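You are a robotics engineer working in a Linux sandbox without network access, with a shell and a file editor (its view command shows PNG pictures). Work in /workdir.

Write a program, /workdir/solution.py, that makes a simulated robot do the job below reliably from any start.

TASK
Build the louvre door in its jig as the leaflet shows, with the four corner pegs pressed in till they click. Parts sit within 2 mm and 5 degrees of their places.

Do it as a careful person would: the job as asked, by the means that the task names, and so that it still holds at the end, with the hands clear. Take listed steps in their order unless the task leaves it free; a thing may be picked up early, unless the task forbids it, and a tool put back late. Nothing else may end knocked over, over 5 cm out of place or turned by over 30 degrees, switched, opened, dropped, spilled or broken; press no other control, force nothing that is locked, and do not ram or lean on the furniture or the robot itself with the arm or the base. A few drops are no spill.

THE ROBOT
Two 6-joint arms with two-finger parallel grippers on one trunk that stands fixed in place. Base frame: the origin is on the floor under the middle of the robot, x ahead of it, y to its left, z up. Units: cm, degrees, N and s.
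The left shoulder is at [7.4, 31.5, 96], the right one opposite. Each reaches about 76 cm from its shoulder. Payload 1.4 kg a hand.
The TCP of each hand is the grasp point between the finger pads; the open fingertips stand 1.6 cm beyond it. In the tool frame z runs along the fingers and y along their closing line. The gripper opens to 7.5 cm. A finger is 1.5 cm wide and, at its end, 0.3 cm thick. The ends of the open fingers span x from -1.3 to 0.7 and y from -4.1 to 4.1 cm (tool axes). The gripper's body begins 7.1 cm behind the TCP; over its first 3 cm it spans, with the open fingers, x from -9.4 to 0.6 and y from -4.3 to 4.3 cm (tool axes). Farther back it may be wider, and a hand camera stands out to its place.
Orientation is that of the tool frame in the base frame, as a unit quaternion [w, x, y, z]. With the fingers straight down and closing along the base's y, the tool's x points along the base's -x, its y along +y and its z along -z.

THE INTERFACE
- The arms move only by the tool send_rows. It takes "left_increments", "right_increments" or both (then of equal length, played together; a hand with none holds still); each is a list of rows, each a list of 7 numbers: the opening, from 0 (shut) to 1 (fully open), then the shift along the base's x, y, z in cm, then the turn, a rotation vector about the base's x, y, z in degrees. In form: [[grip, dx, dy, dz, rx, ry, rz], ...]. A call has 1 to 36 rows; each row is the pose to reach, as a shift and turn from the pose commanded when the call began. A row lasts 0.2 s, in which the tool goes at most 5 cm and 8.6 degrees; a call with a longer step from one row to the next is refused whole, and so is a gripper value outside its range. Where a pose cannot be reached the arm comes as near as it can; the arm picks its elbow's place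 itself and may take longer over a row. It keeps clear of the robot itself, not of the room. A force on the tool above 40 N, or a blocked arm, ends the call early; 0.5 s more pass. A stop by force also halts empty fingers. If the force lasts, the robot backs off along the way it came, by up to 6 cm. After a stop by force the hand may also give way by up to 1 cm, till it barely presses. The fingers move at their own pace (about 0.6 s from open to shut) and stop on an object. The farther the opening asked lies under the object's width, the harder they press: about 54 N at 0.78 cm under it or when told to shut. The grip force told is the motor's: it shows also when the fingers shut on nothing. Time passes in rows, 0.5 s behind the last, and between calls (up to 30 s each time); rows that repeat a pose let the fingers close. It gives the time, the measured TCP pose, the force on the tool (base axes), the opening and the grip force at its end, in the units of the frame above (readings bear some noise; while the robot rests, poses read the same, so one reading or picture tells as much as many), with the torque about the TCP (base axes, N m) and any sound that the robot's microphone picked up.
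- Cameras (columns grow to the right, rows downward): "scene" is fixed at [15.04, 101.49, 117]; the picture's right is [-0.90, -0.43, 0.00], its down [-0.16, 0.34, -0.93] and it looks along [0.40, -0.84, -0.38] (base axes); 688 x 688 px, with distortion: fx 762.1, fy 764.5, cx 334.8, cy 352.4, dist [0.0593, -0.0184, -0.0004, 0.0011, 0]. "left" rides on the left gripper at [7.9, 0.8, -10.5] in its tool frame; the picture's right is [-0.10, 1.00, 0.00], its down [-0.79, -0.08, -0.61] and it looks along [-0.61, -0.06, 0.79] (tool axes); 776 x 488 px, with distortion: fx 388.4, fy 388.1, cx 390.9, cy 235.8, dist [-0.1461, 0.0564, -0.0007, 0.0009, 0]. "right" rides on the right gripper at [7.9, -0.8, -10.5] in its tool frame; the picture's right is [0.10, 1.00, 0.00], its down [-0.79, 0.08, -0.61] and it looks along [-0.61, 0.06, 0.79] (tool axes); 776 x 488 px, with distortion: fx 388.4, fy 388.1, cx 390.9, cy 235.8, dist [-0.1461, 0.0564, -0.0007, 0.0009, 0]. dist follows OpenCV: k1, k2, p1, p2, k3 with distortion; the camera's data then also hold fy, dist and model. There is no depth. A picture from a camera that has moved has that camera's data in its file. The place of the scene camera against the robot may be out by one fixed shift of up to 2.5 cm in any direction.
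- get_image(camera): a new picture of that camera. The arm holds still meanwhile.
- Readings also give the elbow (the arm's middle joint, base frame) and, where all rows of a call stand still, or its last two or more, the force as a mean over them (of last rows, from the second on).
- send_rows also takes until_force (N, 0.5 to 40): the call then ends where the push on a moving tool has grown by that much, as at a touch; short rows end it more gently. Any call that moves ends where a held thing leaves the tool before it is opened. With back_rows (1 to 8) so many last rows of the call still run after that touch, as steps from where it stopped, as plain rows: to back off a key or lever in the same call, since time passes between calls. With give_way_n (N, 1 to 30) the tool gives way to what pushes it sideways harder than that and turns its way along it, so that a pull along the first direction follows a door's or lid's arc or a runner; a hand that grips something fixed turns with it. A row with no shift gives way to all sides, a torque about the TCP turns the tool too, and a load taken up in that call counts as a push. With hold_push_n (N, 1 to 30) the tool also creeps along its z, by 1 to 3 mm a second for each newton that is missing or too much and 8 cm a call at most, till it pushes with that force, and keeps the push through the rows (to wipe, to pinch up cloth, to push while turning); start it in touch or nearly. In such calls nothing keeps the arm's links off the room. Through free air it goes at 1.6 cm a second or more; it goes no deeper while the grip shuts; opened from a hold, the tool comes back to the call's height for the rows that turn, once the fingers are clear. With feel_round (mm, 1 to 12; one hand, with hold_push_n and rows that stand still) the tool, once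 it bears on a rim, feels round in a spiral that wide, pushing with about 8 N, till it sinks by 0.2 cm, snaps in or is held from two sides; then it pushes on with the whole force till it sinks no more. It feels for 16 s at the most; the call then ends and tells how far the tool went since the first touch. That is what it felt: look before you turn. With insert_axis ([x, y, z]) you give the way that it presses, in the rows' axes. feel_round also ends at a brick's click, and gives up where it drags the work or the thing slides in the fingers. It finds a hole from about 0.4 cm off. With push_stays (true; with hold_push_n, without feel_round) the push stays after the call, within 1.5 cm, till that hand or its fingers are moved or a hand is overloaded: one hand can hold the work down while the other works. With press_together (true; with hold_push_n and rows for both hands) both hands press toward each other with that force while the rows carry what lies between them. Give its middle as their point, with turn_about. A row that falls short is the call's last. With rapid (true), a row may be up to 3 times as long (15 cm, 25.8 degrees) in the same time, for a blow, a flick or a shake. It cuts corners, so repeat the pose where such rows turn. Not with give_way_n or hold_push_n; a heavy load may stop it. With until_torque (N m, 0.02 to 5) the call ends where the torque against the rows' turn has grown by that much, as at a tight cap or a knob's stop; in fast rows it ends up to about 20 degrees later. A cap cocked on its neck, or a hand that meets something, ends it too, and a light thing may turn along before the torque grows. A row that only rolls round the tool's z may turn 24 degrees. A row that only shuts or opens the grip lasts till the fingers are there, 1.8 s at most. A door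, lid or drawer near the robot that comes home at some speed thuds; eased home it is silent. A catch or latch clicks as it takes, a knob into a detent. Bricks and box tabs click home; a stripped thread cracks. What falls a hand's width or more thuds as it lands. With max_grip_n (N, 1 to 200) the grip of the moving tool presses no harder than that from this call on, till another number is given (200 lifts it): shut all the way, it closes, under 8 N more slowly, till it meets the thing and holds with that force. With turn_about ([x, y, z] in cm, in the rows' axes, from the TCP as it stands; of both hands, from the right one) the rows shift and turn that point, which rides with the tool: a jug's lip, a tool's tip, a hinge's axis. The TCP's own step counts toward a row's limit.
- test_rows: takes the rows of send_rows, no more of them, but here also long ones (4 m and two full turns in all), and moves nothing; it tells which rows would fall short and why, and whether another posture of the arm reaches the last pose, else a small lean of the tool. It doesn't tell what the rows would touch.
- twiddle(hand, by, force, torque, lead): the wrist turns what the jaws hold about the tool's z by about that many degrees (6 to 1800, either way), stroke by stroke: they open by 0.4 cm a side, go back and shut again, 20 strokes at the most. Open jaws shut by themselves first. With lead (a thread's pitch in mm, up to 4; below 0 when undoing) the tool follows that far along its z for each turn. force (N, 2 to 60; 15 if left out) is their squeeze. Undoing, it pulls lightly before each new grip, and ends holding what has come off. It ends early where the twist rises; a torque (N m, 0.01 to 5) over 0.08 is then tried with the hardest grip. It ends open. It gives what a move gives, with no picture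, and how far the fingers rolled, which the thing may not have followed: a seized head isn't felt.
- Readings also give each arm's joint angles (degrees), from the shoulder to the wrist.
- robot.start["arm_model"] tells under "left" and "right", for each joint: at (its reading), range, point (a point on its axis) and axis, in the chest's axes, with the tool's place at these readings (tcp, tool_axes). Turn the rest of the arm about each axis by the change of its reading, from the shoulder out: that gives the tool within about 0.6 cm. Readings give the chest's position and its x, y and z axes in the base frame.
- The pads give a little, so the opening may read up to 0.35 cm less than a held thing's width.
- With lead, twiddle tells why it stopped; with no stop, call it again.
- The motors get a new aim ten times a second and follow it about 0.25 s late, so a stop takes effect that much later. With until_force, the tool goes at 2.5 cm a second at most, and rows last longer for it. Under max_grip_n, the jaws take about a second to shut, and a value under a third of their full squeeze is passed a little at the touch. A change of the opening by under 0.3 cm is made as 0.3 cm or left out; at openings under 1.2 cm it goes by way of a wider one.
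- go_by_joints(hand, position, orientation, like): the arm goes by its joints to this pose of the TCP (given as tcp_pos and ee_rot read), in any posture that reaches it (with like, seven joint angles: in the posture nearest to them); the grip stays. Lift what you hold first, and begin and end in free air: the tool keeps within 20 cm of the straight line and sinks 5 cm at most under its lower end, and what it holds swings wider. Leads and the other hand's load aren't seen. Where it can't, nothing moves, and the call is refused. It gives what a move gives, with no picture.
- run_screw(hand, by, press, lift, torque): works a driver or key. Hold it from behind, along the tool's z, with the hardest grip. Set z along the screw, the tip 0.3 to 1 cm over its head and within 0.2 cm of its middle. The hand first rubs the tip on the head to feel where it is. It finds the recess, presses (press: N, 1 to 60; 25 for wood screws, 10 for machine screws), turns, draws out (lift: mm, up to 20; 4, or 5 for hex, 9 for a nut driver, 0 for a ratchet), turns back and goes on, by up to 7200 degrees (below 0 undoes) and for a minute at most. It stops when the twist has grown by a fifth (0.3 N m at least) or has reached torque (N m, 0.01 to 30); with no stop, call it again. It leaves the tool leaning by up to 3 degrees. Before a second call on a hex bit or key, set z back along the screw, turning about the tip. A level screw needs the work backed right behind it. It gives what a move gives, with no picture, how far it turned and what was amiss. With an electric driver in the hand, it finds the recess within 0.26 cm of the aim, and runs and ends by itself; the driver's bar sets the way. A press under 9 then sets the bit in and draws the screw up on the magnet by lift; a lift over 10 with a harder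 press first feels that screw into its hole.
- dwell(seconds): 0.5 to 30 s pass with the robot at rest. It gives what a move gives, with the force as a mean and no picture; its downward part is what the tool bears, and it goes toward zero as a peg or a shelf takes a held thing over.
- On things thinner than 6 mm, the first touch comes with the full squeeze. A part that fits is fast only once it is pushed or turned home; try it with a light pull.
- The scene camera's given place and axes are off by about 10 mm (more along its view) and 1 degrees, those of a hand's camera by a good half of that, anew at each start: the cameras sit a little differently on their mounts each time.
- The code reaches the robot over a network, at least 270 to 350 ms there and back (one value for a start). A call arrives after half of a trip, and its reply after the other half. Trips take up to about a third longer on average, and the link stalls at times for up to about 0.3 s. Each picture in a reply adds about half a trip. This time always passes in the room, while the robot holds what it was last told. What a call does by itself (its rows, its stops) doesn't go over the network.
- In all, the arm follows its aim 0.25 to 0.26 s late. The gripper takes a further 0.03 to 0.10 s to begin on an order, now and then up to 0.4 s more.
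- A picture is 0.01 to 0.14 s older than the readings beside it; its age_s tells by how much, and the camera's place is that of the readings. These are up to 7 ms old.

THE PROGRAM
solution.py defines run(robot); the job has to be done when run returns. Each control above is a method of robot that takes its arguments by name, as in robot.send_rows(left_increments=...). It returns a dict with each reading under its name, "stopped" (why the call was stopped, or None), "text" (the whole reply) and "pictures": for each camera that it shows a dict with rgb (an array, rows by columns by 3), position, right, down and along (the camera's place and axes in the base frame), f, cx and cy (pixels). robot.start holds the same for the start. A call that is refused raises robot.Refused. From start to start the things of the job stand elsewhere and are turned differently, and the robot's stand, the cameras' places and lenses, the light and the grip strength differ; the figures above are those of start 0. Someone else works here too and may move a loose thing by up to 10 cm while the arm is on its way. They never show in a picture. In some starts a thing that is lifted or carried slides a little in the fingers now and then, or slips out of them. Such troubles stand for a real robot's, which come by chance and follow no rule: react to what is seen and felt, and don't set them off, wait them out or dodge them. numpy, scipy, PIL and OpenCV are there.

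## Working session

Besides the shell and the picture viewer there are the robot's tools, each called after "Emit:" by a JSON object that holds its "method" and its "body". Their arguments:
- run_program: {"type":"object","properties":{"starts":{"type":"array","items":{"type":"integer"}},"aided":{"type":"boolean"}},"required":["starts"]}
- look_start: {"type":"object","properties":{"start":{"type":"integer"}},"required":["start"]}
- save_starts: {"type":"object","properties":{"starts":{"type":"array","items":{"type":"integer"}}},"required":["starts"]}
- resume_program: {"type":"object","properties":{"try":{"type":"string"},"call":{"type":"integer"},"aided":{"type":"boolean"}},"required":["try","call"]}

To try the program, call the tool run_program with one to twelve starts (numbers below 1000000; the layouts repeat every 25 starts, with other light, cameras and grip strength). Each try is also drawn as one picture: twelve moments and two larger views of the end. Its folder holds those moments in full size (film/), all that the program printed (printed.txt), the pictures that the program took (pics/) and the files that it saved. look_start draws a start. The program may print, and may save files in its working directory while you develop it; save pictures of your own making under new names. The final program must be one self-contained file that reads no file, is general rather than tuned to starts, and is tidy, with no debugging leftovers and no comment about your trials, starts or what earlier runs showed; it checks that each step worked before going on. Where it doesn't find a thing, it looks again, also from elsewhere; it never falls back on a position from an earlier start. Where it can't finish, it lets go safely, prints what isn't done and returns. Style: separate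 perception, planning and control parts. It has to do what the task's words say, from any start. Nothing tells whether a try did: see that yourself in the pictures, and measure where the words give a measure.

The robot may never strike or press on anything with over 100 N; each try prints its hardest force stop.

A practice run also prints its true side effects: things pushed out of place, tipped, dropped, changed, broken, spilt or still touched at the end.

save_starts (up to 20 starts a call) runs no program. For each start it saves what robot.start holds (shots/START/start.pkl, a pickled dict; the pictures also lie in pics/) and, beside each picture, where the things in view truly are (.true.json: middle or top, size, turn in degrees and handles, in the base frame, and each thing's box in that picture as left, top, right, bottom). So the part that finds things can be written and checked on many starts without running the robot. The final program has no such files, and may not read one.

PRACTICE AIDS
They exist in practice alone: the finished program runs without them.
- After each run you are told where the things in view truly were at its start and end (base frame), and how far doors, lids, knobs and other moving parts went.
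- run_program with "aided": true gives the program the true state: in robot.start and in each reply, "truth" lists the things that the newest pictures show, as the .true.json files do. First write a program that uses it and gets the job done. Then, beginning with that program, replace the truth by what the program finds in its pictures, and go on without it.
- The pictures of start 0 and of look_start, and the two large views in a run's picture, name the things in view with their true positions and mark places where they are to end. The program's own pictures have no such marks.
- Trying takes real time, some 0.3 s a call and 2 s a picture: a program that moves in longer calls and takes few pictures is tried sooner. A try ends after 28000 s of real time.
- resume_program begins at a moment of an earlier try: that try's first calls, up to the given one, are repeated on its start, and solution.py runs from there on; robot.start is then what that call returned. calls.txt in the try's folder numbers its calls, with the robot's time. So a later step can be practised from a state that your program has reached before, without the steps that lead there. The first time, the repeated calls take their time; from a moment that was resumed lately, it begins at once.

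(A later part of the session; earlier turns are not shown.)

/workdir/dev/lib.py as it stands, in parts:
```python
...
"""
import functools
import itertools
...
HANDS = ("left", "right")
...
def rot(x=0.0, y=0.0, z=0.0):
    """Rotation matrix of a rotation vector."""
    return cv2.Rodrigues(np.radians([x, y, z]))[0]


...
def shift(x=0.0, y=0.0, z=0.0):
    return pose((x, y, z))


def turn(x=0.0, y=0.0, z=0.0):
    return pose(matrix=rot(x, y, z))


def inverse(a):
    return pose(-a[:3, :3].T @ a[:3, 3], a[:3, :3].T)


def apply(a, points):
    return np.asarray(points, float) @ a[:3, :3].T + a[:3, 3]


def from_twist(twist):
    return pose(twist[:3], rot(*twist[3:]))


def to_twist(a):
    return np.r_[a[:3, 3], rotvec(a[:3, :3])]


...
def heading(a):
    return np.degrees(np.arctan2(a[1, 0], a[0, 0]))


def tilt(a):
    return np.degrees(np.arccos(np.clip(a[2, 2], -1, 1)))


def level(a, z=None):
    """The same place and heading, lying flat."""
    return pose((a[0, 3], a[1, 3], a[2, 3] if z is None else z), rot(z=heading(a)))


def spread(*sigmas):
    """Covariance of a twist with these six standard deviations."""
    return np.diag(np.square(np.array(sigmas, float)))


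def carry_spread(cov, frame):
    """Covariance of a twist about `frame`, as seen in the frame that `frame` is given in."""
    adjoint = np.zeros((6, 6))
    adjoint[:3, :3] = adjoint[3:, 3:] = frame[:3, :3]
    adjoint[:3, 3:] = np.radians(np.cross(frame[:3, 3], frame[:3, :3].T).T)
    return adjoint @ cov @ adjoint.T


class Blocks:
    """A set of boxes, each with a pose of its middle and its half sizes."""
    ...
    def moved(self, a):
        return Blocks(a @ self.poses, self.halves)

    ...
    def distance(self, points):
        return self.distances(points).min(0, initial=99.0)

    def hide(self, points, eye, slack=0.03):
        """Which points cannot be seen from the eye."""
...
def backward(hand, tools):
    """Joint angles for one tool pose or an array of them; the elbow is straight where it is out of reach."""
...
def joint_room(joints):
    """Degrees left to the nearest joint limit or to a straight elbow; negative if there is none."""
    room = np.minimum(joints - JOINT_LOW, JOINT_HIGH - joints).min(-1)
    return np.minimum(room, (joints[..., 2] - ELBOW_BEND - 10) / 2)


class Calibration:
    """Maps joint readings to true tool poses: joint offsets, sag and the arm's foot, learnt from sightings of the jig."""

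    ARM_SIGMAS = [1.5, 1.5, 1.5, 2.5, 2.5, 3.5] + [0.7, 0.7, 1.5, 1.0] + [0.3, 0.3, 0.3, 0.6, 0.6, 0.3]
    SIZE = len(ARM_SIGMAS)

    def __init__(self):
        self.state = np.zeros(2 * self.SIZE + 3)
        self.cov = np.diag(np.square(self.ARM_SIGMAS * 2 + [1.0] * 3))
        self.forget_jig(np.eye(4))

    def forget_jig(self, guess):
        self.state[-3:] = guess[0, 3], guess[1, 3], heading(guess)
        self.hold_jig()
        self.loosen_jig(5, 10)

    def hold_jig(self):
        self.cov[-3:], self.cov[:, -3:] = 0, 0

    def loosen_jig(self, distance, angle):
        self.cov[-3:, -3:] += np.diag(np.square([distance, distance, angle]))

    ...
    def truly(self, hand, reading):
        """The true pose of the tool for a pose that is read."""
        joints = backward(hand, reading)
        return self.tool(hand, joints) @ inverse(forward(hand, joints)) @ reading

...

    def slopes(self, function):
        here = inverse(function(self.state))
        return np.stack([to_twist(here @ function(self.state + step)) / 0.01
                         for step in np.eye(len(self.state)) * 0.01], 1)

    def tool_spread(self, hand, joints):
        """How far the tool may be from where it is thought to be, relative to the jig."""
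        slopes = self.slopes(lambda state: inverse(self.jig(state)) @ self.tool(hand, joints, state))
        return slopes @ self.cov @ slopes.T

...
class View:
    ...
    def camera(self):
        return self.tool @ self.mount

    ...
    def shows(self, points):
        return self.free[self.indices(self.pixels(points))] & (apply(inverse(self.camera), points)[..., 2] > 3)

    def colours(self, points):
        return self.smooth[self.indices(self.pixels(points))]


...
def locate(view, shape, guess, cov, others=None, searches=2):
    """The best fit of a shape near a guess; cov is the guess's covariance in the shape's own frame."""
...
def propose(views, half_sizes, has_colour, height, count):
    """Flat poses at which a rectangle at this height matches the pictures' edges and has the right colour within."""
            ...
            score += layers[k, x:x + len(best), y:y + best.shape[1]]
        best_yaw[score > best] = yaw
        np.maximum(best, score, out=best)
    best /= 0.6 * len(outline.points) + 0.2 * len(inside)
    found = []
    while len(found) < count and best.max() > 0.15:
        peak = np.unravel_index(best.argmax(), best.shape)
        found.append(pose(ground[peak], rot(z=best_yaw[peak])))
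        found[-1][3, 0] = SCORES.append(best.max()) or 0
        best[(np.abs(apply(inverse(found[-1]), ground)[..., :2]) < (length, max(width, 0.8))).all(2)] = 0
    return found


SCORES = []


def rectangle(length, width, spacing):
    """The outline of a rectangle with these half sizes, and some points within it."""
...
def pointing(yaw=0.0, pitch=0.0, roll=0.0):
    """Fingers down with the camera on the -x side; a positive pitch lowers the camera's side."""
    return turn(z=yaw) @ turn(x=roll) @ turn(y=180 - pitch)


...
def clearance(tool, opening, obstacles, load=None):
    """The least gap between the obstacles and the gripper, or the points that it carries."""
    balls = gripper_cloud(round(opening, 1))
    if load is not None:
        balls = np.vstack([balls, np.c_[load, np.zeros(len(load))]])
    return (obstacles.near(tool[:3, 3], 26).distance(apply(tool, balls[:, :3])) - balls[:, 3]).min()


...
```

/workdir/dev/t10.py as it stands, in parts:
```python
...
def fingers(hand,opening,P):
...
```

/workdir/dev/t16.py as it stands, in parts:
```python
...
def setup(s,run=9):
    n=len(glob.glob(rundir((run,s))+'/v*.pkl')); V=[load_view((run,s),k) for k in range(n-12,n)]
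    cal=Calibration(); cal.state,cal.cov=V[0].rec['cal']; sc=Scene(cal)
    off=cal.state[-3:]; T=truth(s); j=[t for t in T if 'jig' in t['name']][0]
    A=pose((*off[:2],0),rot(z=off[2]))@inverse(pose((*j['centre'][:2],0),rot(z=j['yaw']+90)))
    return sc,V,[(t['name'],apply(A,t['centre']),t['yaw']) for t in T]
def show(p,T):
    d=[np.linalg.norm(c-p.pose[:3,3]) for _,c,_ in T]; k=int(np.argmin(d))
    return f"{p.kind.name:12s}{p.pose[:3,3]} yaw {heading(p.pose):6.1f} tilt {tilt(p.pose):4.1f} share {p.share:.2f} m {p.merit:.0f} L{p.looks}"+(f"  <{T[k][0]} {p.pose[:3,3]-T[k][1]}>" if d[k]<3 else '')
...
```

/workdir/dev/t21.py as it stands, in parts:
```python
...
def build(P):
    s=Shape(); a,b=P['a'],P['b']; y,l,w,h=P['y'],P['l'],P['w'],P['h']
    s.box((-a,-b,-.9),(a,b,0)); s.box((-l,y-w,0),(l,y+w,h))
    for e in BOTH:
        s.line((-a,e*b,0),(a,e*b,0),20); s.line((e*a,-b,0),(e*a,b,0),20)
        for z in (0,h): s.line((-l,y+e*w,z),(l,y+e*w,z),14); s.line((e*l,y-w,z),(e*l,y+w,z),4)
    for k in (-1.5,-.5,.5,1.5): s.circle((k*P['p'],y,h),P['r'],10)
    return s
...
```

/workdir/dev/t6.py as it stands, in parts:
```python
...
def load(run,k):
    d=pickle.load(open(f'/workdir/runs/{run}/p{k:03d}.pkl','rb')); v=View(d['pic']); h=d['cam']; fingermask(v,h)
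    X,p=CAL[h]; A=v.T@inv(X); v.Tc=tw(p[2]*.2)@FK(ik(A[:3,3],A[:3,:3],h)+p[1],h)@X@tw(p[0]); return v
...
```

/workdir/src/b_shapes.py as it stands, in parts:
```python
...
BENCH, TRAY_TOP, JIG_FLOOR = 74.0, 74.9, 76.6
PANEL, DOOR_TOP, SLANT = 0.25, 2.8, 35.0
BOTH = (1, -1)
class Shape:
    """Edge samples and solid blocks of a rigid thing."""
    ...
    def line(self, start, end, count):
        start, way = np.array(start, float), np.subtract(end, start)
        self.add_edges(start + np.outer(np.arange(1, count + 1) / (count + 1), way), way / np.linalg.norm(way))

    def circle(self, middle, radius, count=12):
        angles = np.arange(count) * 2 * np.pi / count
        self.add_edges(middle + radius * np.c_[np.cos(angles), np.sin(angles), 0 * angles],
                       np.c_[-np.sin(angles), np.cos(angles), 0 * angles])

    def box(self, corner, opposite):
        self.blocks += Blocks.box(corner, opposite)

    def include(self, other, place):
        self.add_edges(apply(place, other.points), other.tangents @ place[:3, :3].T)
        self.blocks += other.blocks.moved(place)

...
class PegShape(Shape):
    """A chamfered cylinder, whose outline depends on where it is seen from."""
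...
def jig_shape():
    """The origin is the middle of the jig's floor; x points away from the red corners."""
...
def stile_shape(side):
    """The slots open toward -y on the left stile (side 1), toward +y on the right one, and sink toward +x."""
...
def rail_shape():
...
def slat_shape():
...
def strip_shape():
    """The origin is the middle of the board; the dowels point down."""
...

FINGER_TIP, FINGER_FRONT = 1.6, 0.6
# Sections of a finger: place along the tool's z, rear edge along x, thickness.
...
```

View /tmp/a.png

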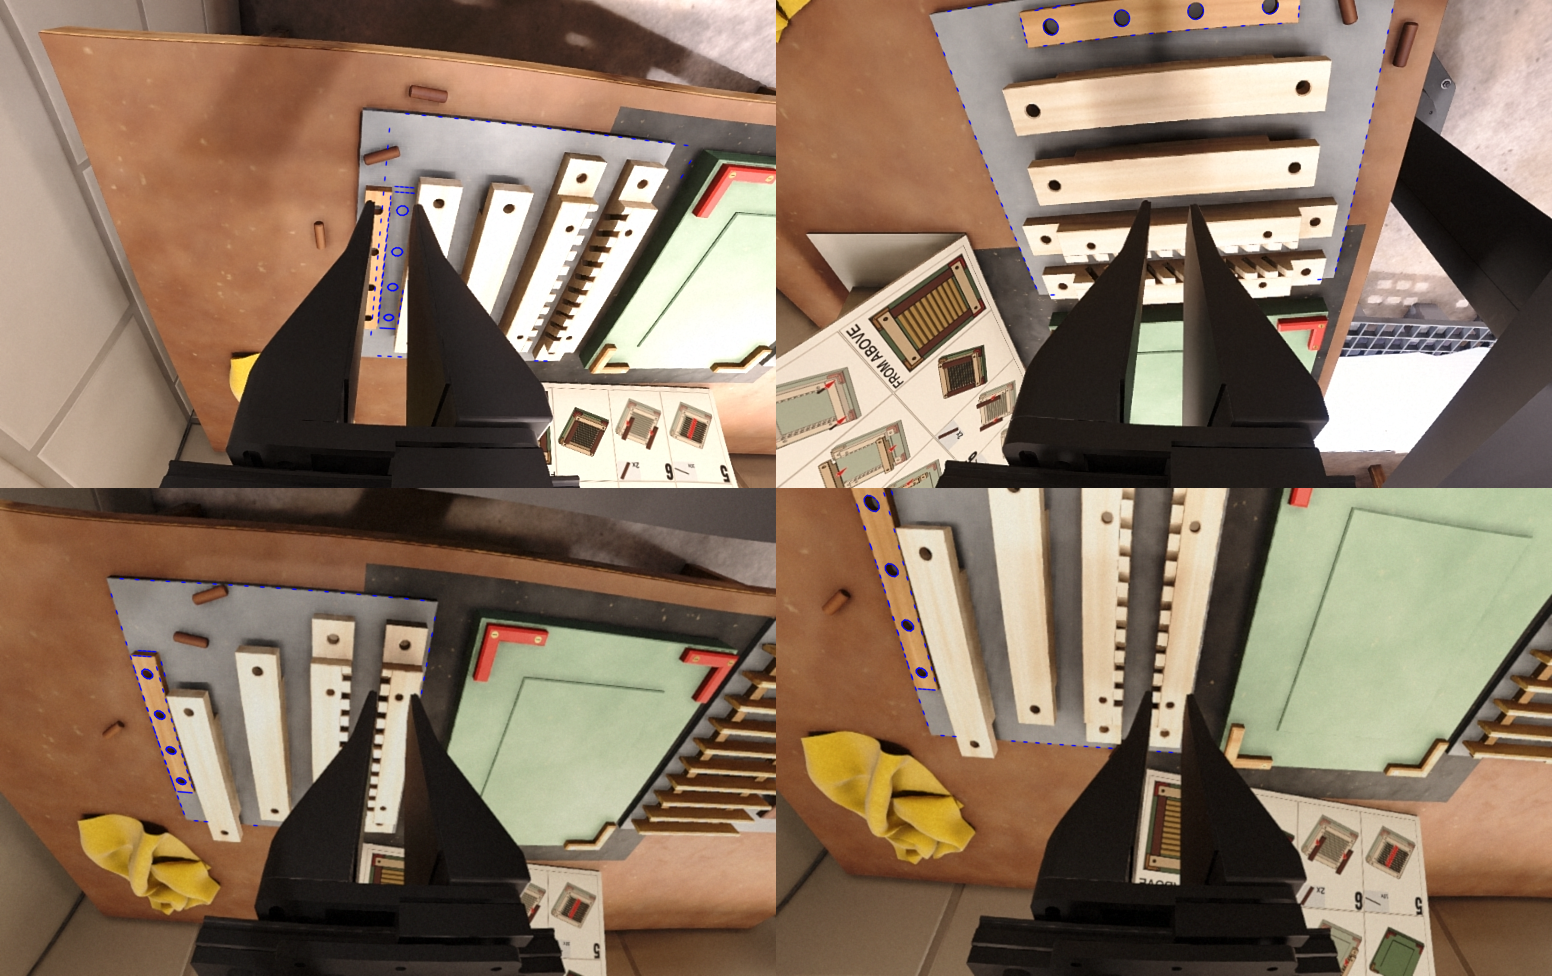

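```bash
cd /workdir && python3 - <<'EOF'
p='src/d_perception.py'; s=open(p).read()
s=s.replace("        found[-1][3, 0] = SCORES.append(best.max()) or 0\n","").replace("SCORES = []\n\n\n","")
open(p,'w').write(s)
p='src/b_shapes.py'; s=open(p).read()
s=s.replace('''FINGER_TIP, FINGER_FRONT =''','''def tray_shape():
    """The tray of the frame's parts; the origin is the middle of its peg holder."""
    shape = Shape()
    shape.box((-9.5, -1.18, -0.5), (9.5, 1.18, 0.5))
    shape.box((-16.5, -1.88, -1.4), (16.5, 27.16, -0.5))
    for e in BOTH:
        shape.line((-16.5, 12.64 + e * 14.52, -0.5), (16.5, 12.64 + e * 14.52, -0.5), 16)
        shape.line((e * 16.5, -1.88, -0.5), (e * 16.5, 27.16, -0.5), 16)
        shape.line((-9.5, e * 1.18, 0.5), (9.5, e * 1.18, 0.5), 14)
        shape.line((e * 9.5, -1.18, 0.5), (e * 9.5, 1.18, 0.5), 4)
        for x in (2.5, 7.5):
            shape.circle((e * x, 0, 0.5), 0.51, 10)
    return shape


FINGER_TIP, FINGER_FRONT =''')
open(p,'w').write(s)
p='src/c_arm.py'; s=open(p).read()
s=s.replace('''    def slopes(self, function):''','''    def room(self, hand, tools):
        """About how far the joints stay from their limits at these true poses."""
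        joints = backward(hand, tools)
        return np.minimum(joint_room(joints), joint_room(joints - self.state[self.SIZE * HANDS.index(hand):][:6]))

    def slopes(self, function):''')
s=s.replace("[0.3, 0.3, 0.3, 0.6, 0.6, 0.3]","[0.5, 0.4, 0.3, 0.6, 0.6, 0.3]")
open(p,'w').write(s)
p='src/a_geometry.py'; s=open(p).read()
s=s.replace('''def inverse(a):
    return pose(-a[:3, :3].T @ a[:3, 3], a[:3, :3].T)''','''def inverse(a):
    return np.linalg.inv(a)''')
open(p,'w').write(s)
EOF
cat > src/e_parts.py <<'EOF'


# ======================================================================================
# The parts and their seats
# ======================================================================================

def is_jig_green(rgb):
    return (rgb[..., 1] > rgb[..., 0] - 8) & (rgb[..., 1] > 60)


def is_pale_wood(rgb):
    return (rgb[..., 0] > 120) & (rgb[..., 1] > 0.68 * rgb[..., 0]) & (rgb[..., 2] < rgb[..., 0] + 3)


def is_brown_wood(rgb):
    return (rgb[..., 0] > 40) & (rgb[..., 1] < 0.86 * rgb[..., 0]) & (rgb[..., 2] > 0.25 * rgb[..., 0])


def is_dark_wood(rgb):
    return (rgb[..., 0] < 210) & (rgb[..., 1] < 0.71 * rgb[..., 0]) & (rgb[..., 2] > 0.2 * rgb[..., 0])


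@dataclasses.dataclass(eq=False)
class Kind:
    """A sort of part."""

    name: str
    count: int
    shape: Shape
    size: tuple             # half sizes
    has_colour: object
    symmetries: list        # the turns that leave it as it is
    askew: tuple            # how far it may be off a level rest: height, roll, pitch
    least_share: float      # of its edges that the pictures must show
    grip_depth: float = 0   # of the fingertips under its top
    grip_offset: float = 0  # from its middle toward the camera, so that an end is in view

    @property
    def corners(self):
        return np.array(list(itertools.product(BOTH, BOTH, BOTH))) * self.size

    def coloured(self, view, place, others):
        """The share of the part's inner points that have its colour."""
        length, width, depth = np.minimum(self.size, 9)
        along = np.linspace(-0.8, 0.8, 12) * length
        points = apply(place, np.c_[along, np.resize([0.4, -0.4], 12) * width, 0 * along])
        points = points[view.shows(points) & ~others.hide(points + (0, 0, depth), view.camera[:3, 3])]
        return min(1.0, self.has_colour(view.colours(points)).mean() / 0.8) if len(points) else 1.0


AS_IT_IS, END_FOR_END = [np.eye(4)], [np.eye(4), turn(z=180)]
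ANY_WAY = END_FOR_END + [turn(x=180), turn(y=180)]
ROUND = [end @ turn(x=angle) for end in END_FOR_END for angle in range(0, 360, 10)]

LEFT_STILE = Kind("left stile", 1, stile_shape(1), (14.5, 1.8, 1.4), is_pale_wood, AS_IT_IS, (0.25, 2, 2), 0.7, 1.7, 2.5)
RIGHT_STILE = Kind("right stile", 1, stile_shape(-1), (14.5, 1.8, 1.4), is_pale_wood, AS_IT_IS, (0.25, 2, 2), 0.7, 1.7, 2.5)
RAIL = Kind("rail", 2, rail_shape(), (11.5, 1.8, 1.4), is_pale_wood, END_FOR_END, (0.25, 2, 2), 0.7, 1.7, 4.5)
PEG = Kind("peg", 4, PegShape(), (1.5, 0.49, 0.49), is_dark_wood, ROUND, (0.35, 0.01, 7), 0.48, 0.88, 0.4)
SLAT = Kind("slat", 10, slat_shape(), (8.65, 0.31, 1.3), is_pale_wood, ANY_WAY, (0.25, 3, 1), 0.55, 1.2, 3.0)
STRIP = Kind("cover strip", 2, strip_shape(), (10.8, 1.7, 0.42), is_brown_wood, END_FOR_END, (0.4, 8, 3), 0.6, 0.75, 4.5)
TRAY = Kind("tray", 1, tray_shape(), (9.5, 1.18, 0.5), is_pale_wood, AS_IT_IS, (0.2, 0.5, 0.5), 0.55)


class Part:
    """A loose part: its pose in the base frame, how sure that is, and how well the pictures bore it out."""

    def __init__(self, kind, place, cov):
        self.kind, self.pose, self.cov = kind, place, cov
        self.hits = self.seen = self.looks = 0

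    @property
    def blocks(self):
        return self.kind.shape.blocks.moved(self.pose)

    @property
    def spine(self):
        return apply(self.pose, np.outer(np.linspace(-0.9, 0.9, 9), (self.kind.size[0], 0, 0)))

    @property
    def share(self):
        return self.hits / max(self.seen, 1)

    @property
    def merit(self):
        return self.hits - 0.8 * (self.seen - self.hits)

    def overlaps(self, other):
        """Whether this is only another reading of the other part, at much the same place."""
        lifts = np.outer(np.arange(-2, 2.1, 0.5), (0, 0, 1))
        body = Blocks([other.pose], [other.kind.size])
        return np.mean(np.min([body.distance(self.spine + lift) for lift in lifts], 0) < 0.3) > 0.3


class Seat:
    """A part's place in the jig's frame: it goes in along `way`, over the length `entry`, led by its guides."""

    def __init__(self, name, kind, nominal, entry, guides=(), way=(0, 0, -1)):
        self.name, self.kind, self.nominal, self.entry = name, kind, nominal, entry
        self.guides, self.way = guides, np.array(way, float)
        self.taken = None

    @property
    def pose(self):
        """Where the part belongs, given where its guides have come to lie."""
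        moves = [to_twist(inverse(self.nominal) @ level(guide.taken @ inverse(guide.nominal), 0) @ self.nominal)
                 for guide in self.guides]
        return self.nominal @ from_twist(np.mean(moves, 0)) if moves else self.nominal

    def turned_like(self, seat_pose, place):
        """The one among the equal poses in this seat that is nearest to the given pose."""
        return max((seat_pose @ symmetry for symmetry in self.kind.symmetries),
                   key=lambda option: np.sum(option[:3, :3] * place[:3, :3]))


def leaflet_steps():
    """The seats, step by step."""
    sides, ends = {"left": 1, "right": -1}, {"far": 1, "near": -1}
    stiles = [Seat(f"{side} stile", kind, shift(0, 9.7 * sides[side], 1.4), 1.0)
              for side, kind in zip(sides, (LEFT_STILE, RIGHT_STILE))]
    rails = [Seat(f"{end} rail", RAIL, shift(12.7 * ends[end], 0, 1.4) @ turn(z=90), 1.4, stiles) for end in ends]
    pegs = [Seat(f"{end} {side} peg", PEG, shift(12.7 * ends[end], 9.7 * sides[side], 1.5) @ turn(y=90), DOOR_TOP, [rail])
            for end, rail in zip(ends, rails) for side in sides]
    slats = [Seat(f"slat {k + 1}", SLAT, shift(9 - 2 * k, 0, 1.65) @ turn(y=-SLANT) @ turn(z=90), 2.9, stiles,
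                  rot(y=-SLANT) @ (0, 0, -1)) for k in range(SLAT.count)]
    strips = [Seat(f"{side} cover strip", STRIP, shift(0, 9.7 * sides[side], DOOR_TOP + 0.42), 1.05, [stile])
              for side, stile in zip(sides, stiles)]
    return stiles, rails, pegs, slats, strips
EOF
git init -q . 2>/dev/null; rm src/e_scene.py; cat > src/e_scene.py <<'EOF'


# ======================================================================================
# Perception: the jig and the parts on the bench
# ======================================================================================

JIG = jig_shape()
CHEST = Blocks.box((-15, -43.8, 79), (16.3, 43.8, 85.2))
ARM_NOISE = spread(0.08, 0.08, 0.08, 0.15, 0.15, 0.15)
PLAY = spread(0.03, 0.03, 0.01, 0.05, 0.03, 0.15)


class Scene:
    """What is known about the bench."""

    def __init__(self, calibration):
        self.calibration, self.parts, self.steps = calibration, [], leaflet_steps()
        self.fixtures = CHEST + Blocks.box((0, -120, 60), (120, 120, BENCH))
        self.red_at_foot = 0.0

    @property
    def jig(self):
        return self.calibration.jig()

    @property
    def seats(self):
        return list(itertools.chain(*self.steps))

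    def door(self, without=None):
        """The jig with the parts in it as one shape."""
        shape = Shape()
        shape.include(JIG, np.eye(4))
        for seat in self.seats:
            if seat.taken is not None and seat is not without and seat.kind is not PEG:
                shape.include(seat.kind.shape, seat.taken)
        return shape

    def keep_off_leaflet(self):
        """The leaflet leans back on a stand behind the jig."""
        foot = shift(self.jig[0, 3] + 19.5, self.jig[1, 3], BENCH) @ turn(y=24)
        self.fixtures += Blocks.box((0, -22, -1), (12, 22, 32), foot)

    def loose(self, without=None):
        return sum((part.blocks for part in self.parts if part is not without), Blocks())

    def obstacles(self, without=None):
        return self.fixtures + self.door().blocks.moved(self.jig) + self.loose(without)

    def known(self, kind):
        return [part for part in self.parts if part.kind is kind]

    def missing(self, kind):
        return kind.count - len(self.known(kind)) - sum(seat.kind is kind and seat.taken is not None for seat in self.seats)

    def arm_doubt(self, view, place):
        """Covariance of a pose in a picture that stems from the arm, as a twist about that pose."""
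        if view.doubt is None:
            view.doubt = self.calibration.tool_spread(view.hand, backward(view.hand, view.reading)) + 2 * ARM_NOISE
        return carry_spread(view.doubt, inverse(place) @ view.tool)

    # ---- the jig

    def find_jig(self, view):
        """Search the whole picture for the jig."""
        self.calibration.hold_jig()
        door = self.door()
        fits = [locate(view, door, guess @ turn(z=180 * ((guess[:3, 0] @ self.jig[:3, 0]) < 0)),
                       self.arm_doubt(view, guess) + spread(1, 1, 0.1, 0.1, 0.1, 3), searches=3)
                for guess in propose([view], (16.1, 13.3), is_jig_green, JIG_FLOOR, 3)]
        fits = [fit for fit in fits if fit.share > 0.55 and fit.count > 90]
        if not fits:
            return None
        fit = max(fits, key=lambda fit: fit.merit)
        self.calibration.forget_jig(fit.pose)
        return self.learn(view, fit)

    def sight_jig(self, view, others=Blocks()):
        """The jig's pose as this picture shows it, or None."""
        self.calibration.loosen_jig(0.03, 0.06)
        fit = locate(view, self.door(), self.jig, self.arm_doubt(view, self.jig), others + self.loose() + CHEST)
        LOG(f"    door v{view.number} n={fit.count} s={fit.share:.2f}", to_twist(inverse(view.tool) @ self.jig @ inverse(fit.pose) @ view.tool))  # dev
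        if fit.share < 0.5 or fit.count < 30:
            return None
        return self.learn(view, fit)

    def learn(self, view, fit):
        tool_in_jig = inverse(fit.pose) @ view.tool
        cov = carry_spread(2 * np.linalg.inv(fit.information + 0.1 * np.eye(6)), inverse(tool_in_jig)) + ARM_NOISE
        self.calibration.learn(view.hand, backward(view.hand, view.reading), tool_in_jig, cov)
        view.tool = self.calibration.truly(view.hand, view.reading)
        return view.tool @ inverse(tool_in_jig)

    def weigh_corners(self, view, jig):
        """Gather evidence on which end of the jig has the red corners."""
        for end, side in itertools.product(BOTH, BOTH):
            points = apply(jig, [(end * 15.3, side * y, 1.0) for y in (9.5, 10.3, 11.0)]
                           + [(end * x, side * 12.3, 1.0) for x in (12.5, 13.3, 14.0)])
            red, green, _ = view.colours(points[view.shows(points)]).T
            self.red_at_foot -= end * np.sum((red - green) / (red + green + 1) - 0.2)

    def sight_seated(self, view, jig, seat, guess, cov, others=Blocks()):
        """Fit a part that lies in the jig; the poses are in the jig's frame."""
        fit = locate(view, seat.kind.shape, jig @ guess, cov, others + self.door(seat).blocks.moved(jig))
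        fit.pose = inverse(jig) @ fit.pose
        return fit

    def sight_guides(self, view, jig, seat, others):
        """The parts that lead another one in have some play in the jig."""
        for guide in seat.guides:
            fit = self.sight_seated(view, jig, guide, guide.taken, PLAY, others)
            if fit.share > 0.6:
                guide.taken = level(fit.pose, guide.nominal[2, 3])

    # ---- loose parts

    def follow(self, part, views, others):
        """Correct a part's pose by each picture that shows it; gives its pose as the last of them shows it."""
        def cover(view):
            return (view.shows(part.spine) / np.linalg.norm(part.spine - view.camera[:3, 3], axis=1)).mean()

        shown = None
        for view in sorted((view for view in views if cover(view) > 0.003), key=cover, reverse=True)[:4]:
            total = part.cov + self.arm_doubt(view, part.pose)
            fit = locate(view, part.kind.shape, part.pose, total, others, searches=1 + 2 * (len(views) == 1))
            move = to_twist(inverse(part.pose) @ fit.pose)
            coloured = part.kind.coloured(view, fit.pose, others)
            part.hits += coloured * fit.count - move @ np.linalg.solve(total, move)
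            part.seen += len(fit.seen)
            if coloured * fit.share > 0.4 and fit.count > 12:
                gain, shown = part.cov @ np.linalg.inv(total), fit
                part.pose = part.pose @ from_twist(gain @ move)
                part.cov, part.looks = part.cov - gain @ (total - fit.cov) @ gain.T, part.looks + 1
        return shown

    def candidates(self, views, kinds, rolls, heights, count):
        """Parts of these like kinds, rolled about their length by one of these angles, that the pictures may show."""
        first, others = kinds[0], self.obstacles()
        length, width, depth = np.take(first.size, [0, 2, 1] if rolls[0] % 180 else [0, 1, 2])
        cov = spread(0.1 * length + 0.3, 0.3, *first.askew, 1 + 10 / length)
        for height, group in itertools.product(heights, [[view] for view in views] if first is PEG else [views]):
            for top in propose(group, (min(length, 11.2), width), first.has_colour, height, count):
                if others.distance(top[None, :3, 3])[0] > 0.2:
                    tries = [Part(kind, top @ shift(z=-depth) @ turn(z=yaw) @ turn(x=roll), carry_spread(cov, turn(x=-roll)))
                             for kind in kinds for roll in rolls for yaw in ((0,) if kind.symmetries[1:] else (0, 180))]
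                    for part in tries:
                        self.follow(part, views, others)
                    yield max(tries, key=lambda part: part.merit)

    def discover(self, views, kinds, rolls, heights):
        """Note the parts of these kinds that are still missing and that the pictures show."""
        missing = sum(map(self.missing, kinds))
        found = self.candidates(views, kinds, rolls, heights, missing + 3) if missing else ()
        for part in sorted(found, key=lambda part: -part.merit):
            if part.share > part.kind.least_share and part.looks >= 2 and self.missing(part.kind) > 0 \
                    and not any(part.overlaps(other) for other in self.parts):
                self.parts.append(part)
                LOG(f"  found {part.kind.name} {part.pose[:3, 3]} yaw {heading(part.pose):.0f} tilt {tilt(part.pose):.0f} share {part.share:.2f}")  # dev

    # ---- the part in the hand

    def sight_held(self, view, kind, held, fresh):
        """A held part's pose in the tool frame; it may have slid in the fingers."""
        steady, slid = spread(0.04, 0.02, 0.04, 0.15, 0.4, 0.15), spread(0.5, 0.04, 0.4, 0.7, 5, 0.7)
        options = []
        for cov, handicap in ((spread(0.25, 0.05, 0.2, 0.7, 2, 0.7) if fresh else steady, 0), (slid, 8)):
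            fit = locate(view, kind.shape, view.tool @ held, carry_spread(cov, inverse(held) @ shift(z=1.0)))
            options.append((fit.merit - handicap, fit))
        fit = max(options, key=lambda option: option[0])[1]
        LOG(f"    held v{view.number} n={fit.count} s={fit.share:.2f}", to_twist(inverse(held) @ inverse(view.tool) @ fit.pose), "SLID" * (fit is options[1][1]))  # dev
        return inverse(view.tool) @ fit.pose if fit.share > 0.45 else None
EOF
cat >> src/f_planning.py <<'EOF'


# ======================================================================================
# Planning: how to take a part so that it can be put where it is wanted
# ======================================================================================

@dataclasses.dataclass
class Plan:
    cost: float
    hand: str
    part: Part
    held: np.ndarray        # the part's pose in the tool frame
    width: float
    opening: float
    target: np.ndarray      # the part's pose in the jig's frame


def rest_frames(part):
    """Frames in the part whose z points up and whose y crosses it, each with the half width and the half height."""
    length, width, depth = part.kind.size
    if part.kind is not PEG:
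        quarter = max(range(4), key=lambda k: (part.pose @ turn(x=90 * k))[2, 2] + 0.3 * (k == 0))
        return [(part.pose @ turn(x=90 * quarter) @ end, *((depth, width) if quarter % 2 else (width, depth)))
                for end in END_FOR_END]
    if abs(part.pose[2, 0]) > 0.7:
        return [(pose(part.pose[:3, 3], rot(z=yaw)), width, length) for yaw in range(0, 360, 15)]
    spin = np.degrees(np.arctan2(-part.pose[2, 1], part.pose[2, 2]))
    return [(part.pose @ turn(x=spin) @ end, width, depth) for end in END_FOR_END]


def grips(part):
    """Tool poses that take the part from above, with their costs and the width between the fingers."""
    kind, options = part.kind, []
    for (frame, width, height), pitch in itertools.product(rest_frames(part), range(-40, 51, 5)):
        standing = kind is PEG and height > width
        corner = max(FINGER_FRONT * np.sin(np.radians(pitch)), -0.72 * np.sin(np.radians(pitch)))
        lowest = max(height - (1.2 if standing else kind.grip_depth), 0.1 - height)
        for change in (0,) if kind is PEG else (0, -1.5, -3, -4.5, 1.2):
            along = 0 if standing else kind.grip_offset + change
            cost = ((pitch + 5) / (60 if kind is PEG else 20)) ** 2 + (change / 1.5) ** 2
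            options.append((frame @ shift(-along, 0, lowest + corner) @ pointing(0, pitch) @ shift(z=-FINGER_TIP), cost, 2 * width))
    return map(np.array, zip(*options))


def reach_costs(calibration, hand, tools):
    """The cost of working near the joints' limits at these poses and just above them."""
    room = np.minimum(calibration.room(hand, tools), calibration.room(hand, shift(z=3) @ tools))
    return np.where((room > 3) & (tools[..., 2, 2] < -0.5), (np.maximum(14 - room, 0) / 5) ** 2, np.inf)


def best_plan(scene, part, targets, extras=None):
    """The best way to move a part to one of these poses in the jig's frame with one grip, or None."""
    obstacles, plans = scene.obstacles(part), []
    picks, costs, widths = grips(part)
    holds = inverse(picks) @ part.pose
    places = scene.jig @ np.array(targets)[None] @ inverse(holds)[:, None]

    @functools.cache
    def at_pick(k):
        gaps = [(clearance(picks[k], widths[k] + 2 * margin, obstacles), margin) for margin in (0.7, 0.5, 0.3)]
        gap, margin = max(gaps, key=lambda entry: min(entry[0] + 0.1, entry[1]))
        return gap, widths[k] + 2 * margin

    def gap_cost(gap):
        return np.inf if gap < 0.02 else 8 * max(0, 0.45 - gap)

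    for hand in HANDS:
        total = (costs + reach_costs(scene.calibration, hand, picks))[:, None] + reach_costs(scene.calibration, hand, places)
        total += 0 if extras is None else extras
        for k, t in np.transpose(np.unravel_index(np.argsort(total, None), total.shape))[:400]:
            if total[k, t] >= min((plan.cost for plan in plans), default=np.inf):
                break
            gap, opening = at_pick(k)
            cost = total[k, t] + gap_cost(gap)
            if cost < np.inf:
                cost += gap_cost(clearance(shift(z=2.0 * (part.kind is PEG)) @ places[k, t], widths[k] + 0.6, obstacles))
                plans += [Plan(cost, hand, part, holds[k], widths[k], opening, targets[t])] * bool(cost < np.inf)
    return min(plans, key=lambda plan: plan.cost, default=None)


def plan_to_seat(scene, part, seat):
    return best_plan(scene, part, [seat.pose @ symmetry for symmetry in seat.kind.symmetries])
EOF
sed -i 's/^import functools/import dataclasses\nimport functools/' src/a_geometry.py
cat > dev/build.sh <<'EOF'
#!/bin/bash
# usage: build.sh [extra files appended]
cd /workdir; (cat src/[a-z]_*.py; echo 'def LOG(*a): pass') > dev/lib.py; cat dev/lib.py "$@" > solution.py
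EOF
dev/build.sh; cd dev; cat > t22.py <<'EOF'
from t16 import *
def desc(p,sc):
    if p is None: return 'NONE'
    t=p.part.pose@inverse(p.held); u=sc.jig@p.target@inverse(p.held)
    return f"{p.hand[0]} c{p.cost:.1f} pitch {np.degrees(np.arcsin(-t[2,0])):.0f} off {(inverse(p.held))[0,3]:.1f} room {sc.calibration.room(p.hand,t):.0f},{sc.calibration.room(p.hand,u):.0f}"
def full(s):
    import os
    sc,V,T=setup(s); sc.keep_off_leaflet(); f=f'/tmp/parts{s}.pkl'
    K={k.name:k for k in (LEFT_STILE,RIGHT_STILE,RAIL,PEG,SLAT,STRIP,TRAY)}
    if os.path.exists(f): sc.parts=[Part(K[n],p,c) for n,p,c in pickle.load(open(f,'rb'))]
    else:
        L,R=V[:4],V[4:]
        sc.discover(R,[RAIL,LEFT_STILE,RIGHT_STILE],(0,),(77.7,76.8)); sc.discover(R,[TRAY],(0,),(75.9,)); sc.discover(R,[PEG],(0,),(75.4,))
        sc.discover(L,[SLAT],(0,),(77.7,)); sc.discover(L,[STRIP],(0,180,40,-40),(76.9,76,75))
        pickle.dump([(p.kind.name,p.pose,p.cov) for p in sc.parts],open(f,'wb'))
    return sc,K
if __name__=='__main__':
  for s in map(int,sys.argv[1:]):
    sc,K=full(s); print('==',s,{n:sc.missing(k) for n,k in K.items() if sc.missing(k)},[f'{p.share:.2f}' for p in sc.known(PEG)+sc.known(TRAY)])
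    sc.calibration.state[-3]=np.clip(sc.calibration.state[-3],35,44)
    for seat in sc.steps[0]+sc.steps[1]:
        ps=[plan_to_seat(sc,p,seat) for p in sc.known(seat.kind)]
        print('  ',seat.name,' | '.join(desc(p,sc) for p in ps)); seat.taken=seat.nominal
        if seat.kind is not RAIL: sc.parts.remove(sc.known(seat.kind)[0])
EOF
python3 t22.py 0 1 3 5 8 9 > /tmp/o1 2>&1 & python3 t22.py 10 13 18 19 23 24 > /tmp/o2 2>&1; wait; cat /tmp/o1 /tmp/o2
```

```text
== 0 {'peg': 1, 'slat': 8} ['0.78', '0.71', '0.69', '0.99']
   left stile NONE
   right stile NONE
   far rail r c0.2 pitch 0 off -4.5 room 19,14 | r c0.2 pitch 0 off -4.5 room 22,14
   near rail NONE | NONE
== 1 {'slat': 7} ['0.74', '0.71', '0.68', '0.70', '0.98']
   left stile l c0.1 pitch 0 off -2.5 room 14,40
   right stile r c0.2 pitch 5 off -2.6 room 38,17
   far rail r c10.6 pitch 50 off -5.7 room 11,8 | l c4.4 pitch 35 off -5.4 room 12,21
   near rail r c0.1 pitch 0 off -4.5 room 43,16 | r c0.1 pitch 0 off -4.5 room 45,16
== 3 {'slat': 6} ['0.70', '0.61', '0.59', '0.51', '0.98']
   left stile l c1.6 pitch 20 off -3.0 room 15,49
   right stile r c0.6 pitch 10 off -2.8 room 32,17
   far rail l c8.7 pitch 50 off -5.7 room 10,14 | NONE
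   near rail r c0.2 pitch 5 off -4.6 room 36,19 | r c0.2 pitch 5 off -4.6 room 38,19
== 5 {'slat': 5, 'cover strip': 1} ['0.74', '0.71', '0.65', '0.71', '0.98']
   left stile r c1.6 pitch 20 off -3.0 room 44,16
   right stile r c0.0 pitch -5 off -2.4 room 27,24
   far rail r c6.6 pitch 45 off -5.6 room 31,12 | r c6.6 pitch 45 off -5.6 room 27,12
   near rail r c0.0 pitch -5 off -4.4 room 29,36 | r c0.0 pitch -5 off -4.4 room 31,36
== 8 {'slat': 5, 'cover strip': 1} ['0.76', '0.85', '0.67', '0.63', '0.99']
   left stile l c0.0 pitch -5 off -2.4 room 25,46
   right stile r c0.0 pitch -5 off -2.4 room 44,22
   far rail l c6.1 pitch -25 off 2.3 room 4,17 | NONE
   near rail r c0.0 pitch -5 off -4.4 room 50,18 | r c0.0 pitch -5 off -4.4 room 45,18
== 9 {'slat': 7} ['0.72', '0.80', '0.70', '0.61', '0.98']
   left stile r c3.1 pitch 30 off -3.3 room 44,14
   right stile r c0.0 pitch -5 off -2.4 room 35,22
   far rail r c6.0 pitch 40 off -5.5 room 20,11 | r c6.0 pitch 40 off -5.5 room 34,11
   near rail r c0.0 pitch -5 off -4.4 room 39,31 | r c0.0 pitch -5 off -4.4 room 30,31
== 10 {'slat': 7} ['0.75', '0.71', '0.71', '0.72', '0.97']
   left stile l c0.6 pitch 10 off -2.8 room 15,49
   right stile l c4.4 pitch -10 off -2.2 room 4,18
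   far rail r c4.0 pitch 35 off -5.4 room 17,15 | r c4.0 pitch 35 off -5.4 room 15,15
   near rail r c0.0 pitch -5 off -4.4 room 45,26 | r c0.0 pitch -5 off -4.4 room 46,26
== 13 {'slat': 7} ['0.73', '0.64', '0.58', '0.63', '0.97']
   left stile r c3.5 pitch 30 off -3.3 room 42,13
   right stile r c0.0 pitch -5 off -2.4 room 15,20
   far rail r c7.7 pitch 45 off -5.6 room 36,10 | r c7.7 pitch 45 off -5.6 room 35,10
   near rail r c0.0 pitch -5 off -4.4 room 22,30 | r c0.0 pitch -5 off -4.4 room 23,30
== 18 {'slat': 8} ['0.78', '0.74', '0.70', '0.68', '0.98']
   left stile r c1.6 pitch 20 off -3.0 room 38,16
   right stile r c0.0 pitch -5 off -2.4 room 16,25
   far rail r c5.9 pitch 40 off -5.5 room 44,11 | r c5.9 pitch 40 off -5.5 room 48,11
   near rail r c0.0 pitch -5 off -4.4 room 21,36 | r c0.0 pitch -5 off -4.4 room 18,36
== 19 {'slat': 7} ['0.80', '0.71', '0.70', '0.62', '0.99']
   left stile l c0.6 pitch 10 off -2.8 room 18,43
   right stile r c0.6 pitch 10 off -2.8 room 37,17
   far rail l c6.3 pitch 45 off 5.6 room 14,14 | NONE
   near rail r c0.2 pitch 5 off 4.6 room 40,18 | r c0.2 pitch 5 off 4.6 room 44,18
== 23 {'slat': 7} ['0.72', '0.63', '0.64', '0.57', '0.99']
   left stile l c1.2 pitch 15 off -2.9 room 14,46
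   right stile r c0.6 pitch 10 off -2.8 room 30,15
   far rail NONE | l c6.9 pitch 45 off -5.6 room 11,14
   near rail r c0.2 pitch 5 off -4.6 room 36,17 | r c0.2 pitch 5 off -4.6 room 34,17
== 24 {'slat': 7} ['0.80', '0.77', '0.60', '0.55', '0.99']
   left stile l c1.9 pitch 10 off -2.8 room 10,50
   right stile r c0.0 pitch -5 off -2.4 room 49,34
   far rail r c4.7 pitch 5 off -5.8 room 30,7 | NONE
   near rail r c0.0 pitch -5 off -4.4 room 44,37 | r c1.6 pitch -22 off 2.5 room 47,17
```

```bash
cd /workdir/dev; cat > t23.py <<'EOF'
from t16 import *
for s in (0,5,8):
    sc,V,T=setup(s); sc.keep_off_leaflet()
    C=sorted(sc.candidates(V[:4],[SLAT],(0,),(77.7,),13),key=lambda p:-p.merit)
    print(s,[f'{p.pose[0,3]:.0f}:{p.share:.2f}/'+','.join(f'{SLAT.coloured(v,p.pose,Blocks()):.1f}' for v in V[:4]) for p in C])
    C=sorted(sc.candidates(V[:4],[STRIP],(0,180,40,-40),(76.9,76,75),5),key=lambda p:-p.merit)
    print(s,[f'{p.pose[:3,3].round()}:{p.share:.2f} L{p.looks}' for p in C[:5]])
EOF
python3 t23.py
```

```text
0 ['36:0.66/1.0,1.0,1.0,1.0', '49:0.64/1.0,1.0,1.0,1.0', '39:0.45/0.9,1.0,1.0,1.0', '74:0.42/1.0,1.0,1.0,1.0', '42:0.39/0.4,1.0,1.0,1.0', '46:0.38/0.0,0.6,1.0,1.0', '23:0.27/1.0,1.0,1.0,1.0', '55:0.27/0.0,0.0,1.0,0.6', '49:0.27/0.0,0.6,1.0,1.0', '52:0.27/0.0,0.0,1.0,0.7', '58:0.26/0.0,0.0,0.8,0.4', '61:0.14/0.0,0.0,0.3,0.0', '64:-0.04/0.0,0.0,0.1,0.0']
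0 ['[49. 62. 77.]:0.87 L3', '[49. 62. 76.]:0.84 L3', '[49. 56. 77.]:0.77 L3', '[50. 56. 76.]:0.71 L3', '[50. 62. 75.]:0.62 L3']
5 ['31:0.71/1.0,1.0,1.0,1.0', '34:0.62/0.6,1.0,1.0,1.0', '37:0.60/0.1,1.0,1.0,1.0', '46:0.60/1.0,1.0,1.0,1.0', '49:0.66/1.0,1.0,1.0,1.0', '50:0.52/0.0,0.6,1.0,1.0', '47:0.49/1.0,1.0,1.0,1.0', '46:0.45/0.0,0.6,1.0,1.0', '43:0.45/0.0,1.0,1.0,1.0', '40:0.36/0.0,1.0,1.0,1.0', '56:0.28/0.0,0.1,1.0,0.6', '53:0.24/0.0,0.3,1.0,0.7', '59:0.25/0.0,0.0,1.0,0.1']
5 ['[45. 42. 77.]:0.82 L3', '[45. 42. 76.]:0.79 L3', '[45. 36. 76.]:0.79 L3', '[45. 36. 76.]:0.76 L3', '[45. 36. 75.]:0.70 L3']
8 ['19:0.69/1.0,1.0,1.0,1.0', '22:0.67/0.8,1.0,1.0,1.0', '33:0.58/1.0,1.0,1.0,1.0', '37:0.56/0.0,0.6,1.0,0.6', '33:0.66/1.0,1.0,1.0,1.0', '31:0.52/0.2,1.0,1.0,1.0', '47:0.52/1.0,0.2,1.0,0.6', '44:0.51/0.6,0.7,1.0,0.6', '25:0.49/0.5,1.0,1.0,1.0', '34:0.45/0.2,1.0,1.0,1.0', '28:0.41/0.0,1.0,1.0,1.0', '41:0.31/0.0,0.6,1.0,0.6', '13:0.12/1.0,1.0,0.4,1.0']
8 ['[31. 53. 77.]:0.89 L3', '[31. 53. 76.]:0.85 L3', '[22. 62. 76.]:0.90 L3', '[22. 61. 76.]:0.86 L3', '[22. 62. 75.]:0.87 L2']
```

```bash
cd /workdir; python3 - <<'EOF'
p='src/e_parts.py'; s=open(p).read()
i=s.index('        """The share of the part\'s inner points'); j=s.index('        return min(1.0, self.has_colour')
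s=s[:i]+'''        """The share of the points on the part's top that have its colour."""
        length, width, _ = np.minimum(self.size, 9)
        along = np.linspace(-0.8, 0.8, 12) * length
        points = apply(place, np.c_[along, np.resize([0.3, -0.3], 12) * width, 0 * along])
        points[:, 2] += 0.85 / np.max(np.abs(place[2, :3]) / self.size) if self is not PEG else 0.15
        points = points[view.shows(points) & ~others.hide(points, view.camera[:3, 3])]
'''+s[j:]
s=s.replace("(rgb[..., 0] > 120) & (rgb[..., 1] > 0.68 * rgb[..., 0])","(rgb[..., 0] > 120) & (rgb[..., 1] > 0.78 * rgb[..., 0])")
s=s.replace("(9.5, 1.18, 0.5), is_pale_wood","(9.5, 1.18, 0.5), is_any_wood")
s=s.replace('''def is_dark_wood''','''def is_any_wood(rgb):
    return is_pale_wood(rgb) | is_brown_wood(rgb)


def is_dark_wood''')
open(p,'w').write(s)
p='src/f_planning.py'; s=open(p).read()
s=s.replace("range(-40, 51, 5)):","range(-40, 51 if kind is PEG else 41, 5)):")
open(p,'w').write(s)
EOF
dev/build.sh; cd dev; sed -i 's/for s in (0,5,8)/for s in (0,5,8,13,18,23)/; /STRIP/d; /pose\[:3,3\].round/d' t23.py; sed -i "s|/'+','.join(f'{SLAT.coloured(v,p.pose,Blocks()):.1f}' for v in V\[:4\])|/{p.merit:.0f}'|" t23.py; python3 t23.py
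```

```text
0 ['49:0.79/184', '61:0.80/180', '36:0.78/170', '52:0.78/163', '46:0.73/158', '64:0.75/157', '55:0.78/156', '39:0.78/155', '58:0.78/152', '42:0.72/127', '49:0.64/54', '26:0.32/-24', '23:0.27/-38']
5 ['56:0.76/172', '50:0.69/156', '59:0.72/155', '46:0.71/152', '34:0.72/151', '31:0.71/145', '37:0.74/145', '43:0.73/136', '53:0.72/136', '40:0.68/109', '49:0.66/57', '21:0.18/-51', '22:0.16/-54']
8 ['37:0.82/202', '22:0.77/184', '31:0.77/183', '34:0.78/168', '19:0.75/165', '25:0.73/153', '44:0.82/148', '41:0.77/145', '28:0.65/125', '47:0.75/121', '34:0.68/62', '13:0.31/-32']
13 ['64:0.79/159', '51:0.73/144', '54:0.70/143', '39:0.71/136', '42:0.72/134', '48:0.69/133', '61:0.74/130', '58:0.68/111', '67:0.63/91', '45:0.59/64', '53:0.67/59', '58:0.55/56', '44:0.49/22']
18 ['49:0.78/242', '61:0.81/225', '64:0.79/211', '58:0.79/204', '55:0.82/181', '52:0.76/149', '39:0.79/149', '36:0.76/142', '42:0.73/113', '46:0.71/91', '28:0.33/-24', '29:0.32/-28', '27:0.31/-29']
23 ['48:0.74/172', '57:0.78/167', '36:0.74/150', '45:0.75/150', '33:0.71/146', '60:0.75/143', '51:0.72/126', '54:0.72/126', '42:0.71/112', '39:0.66/99', '44:0.59/38', '67:0.49/24', '24:0.28/-45']
```

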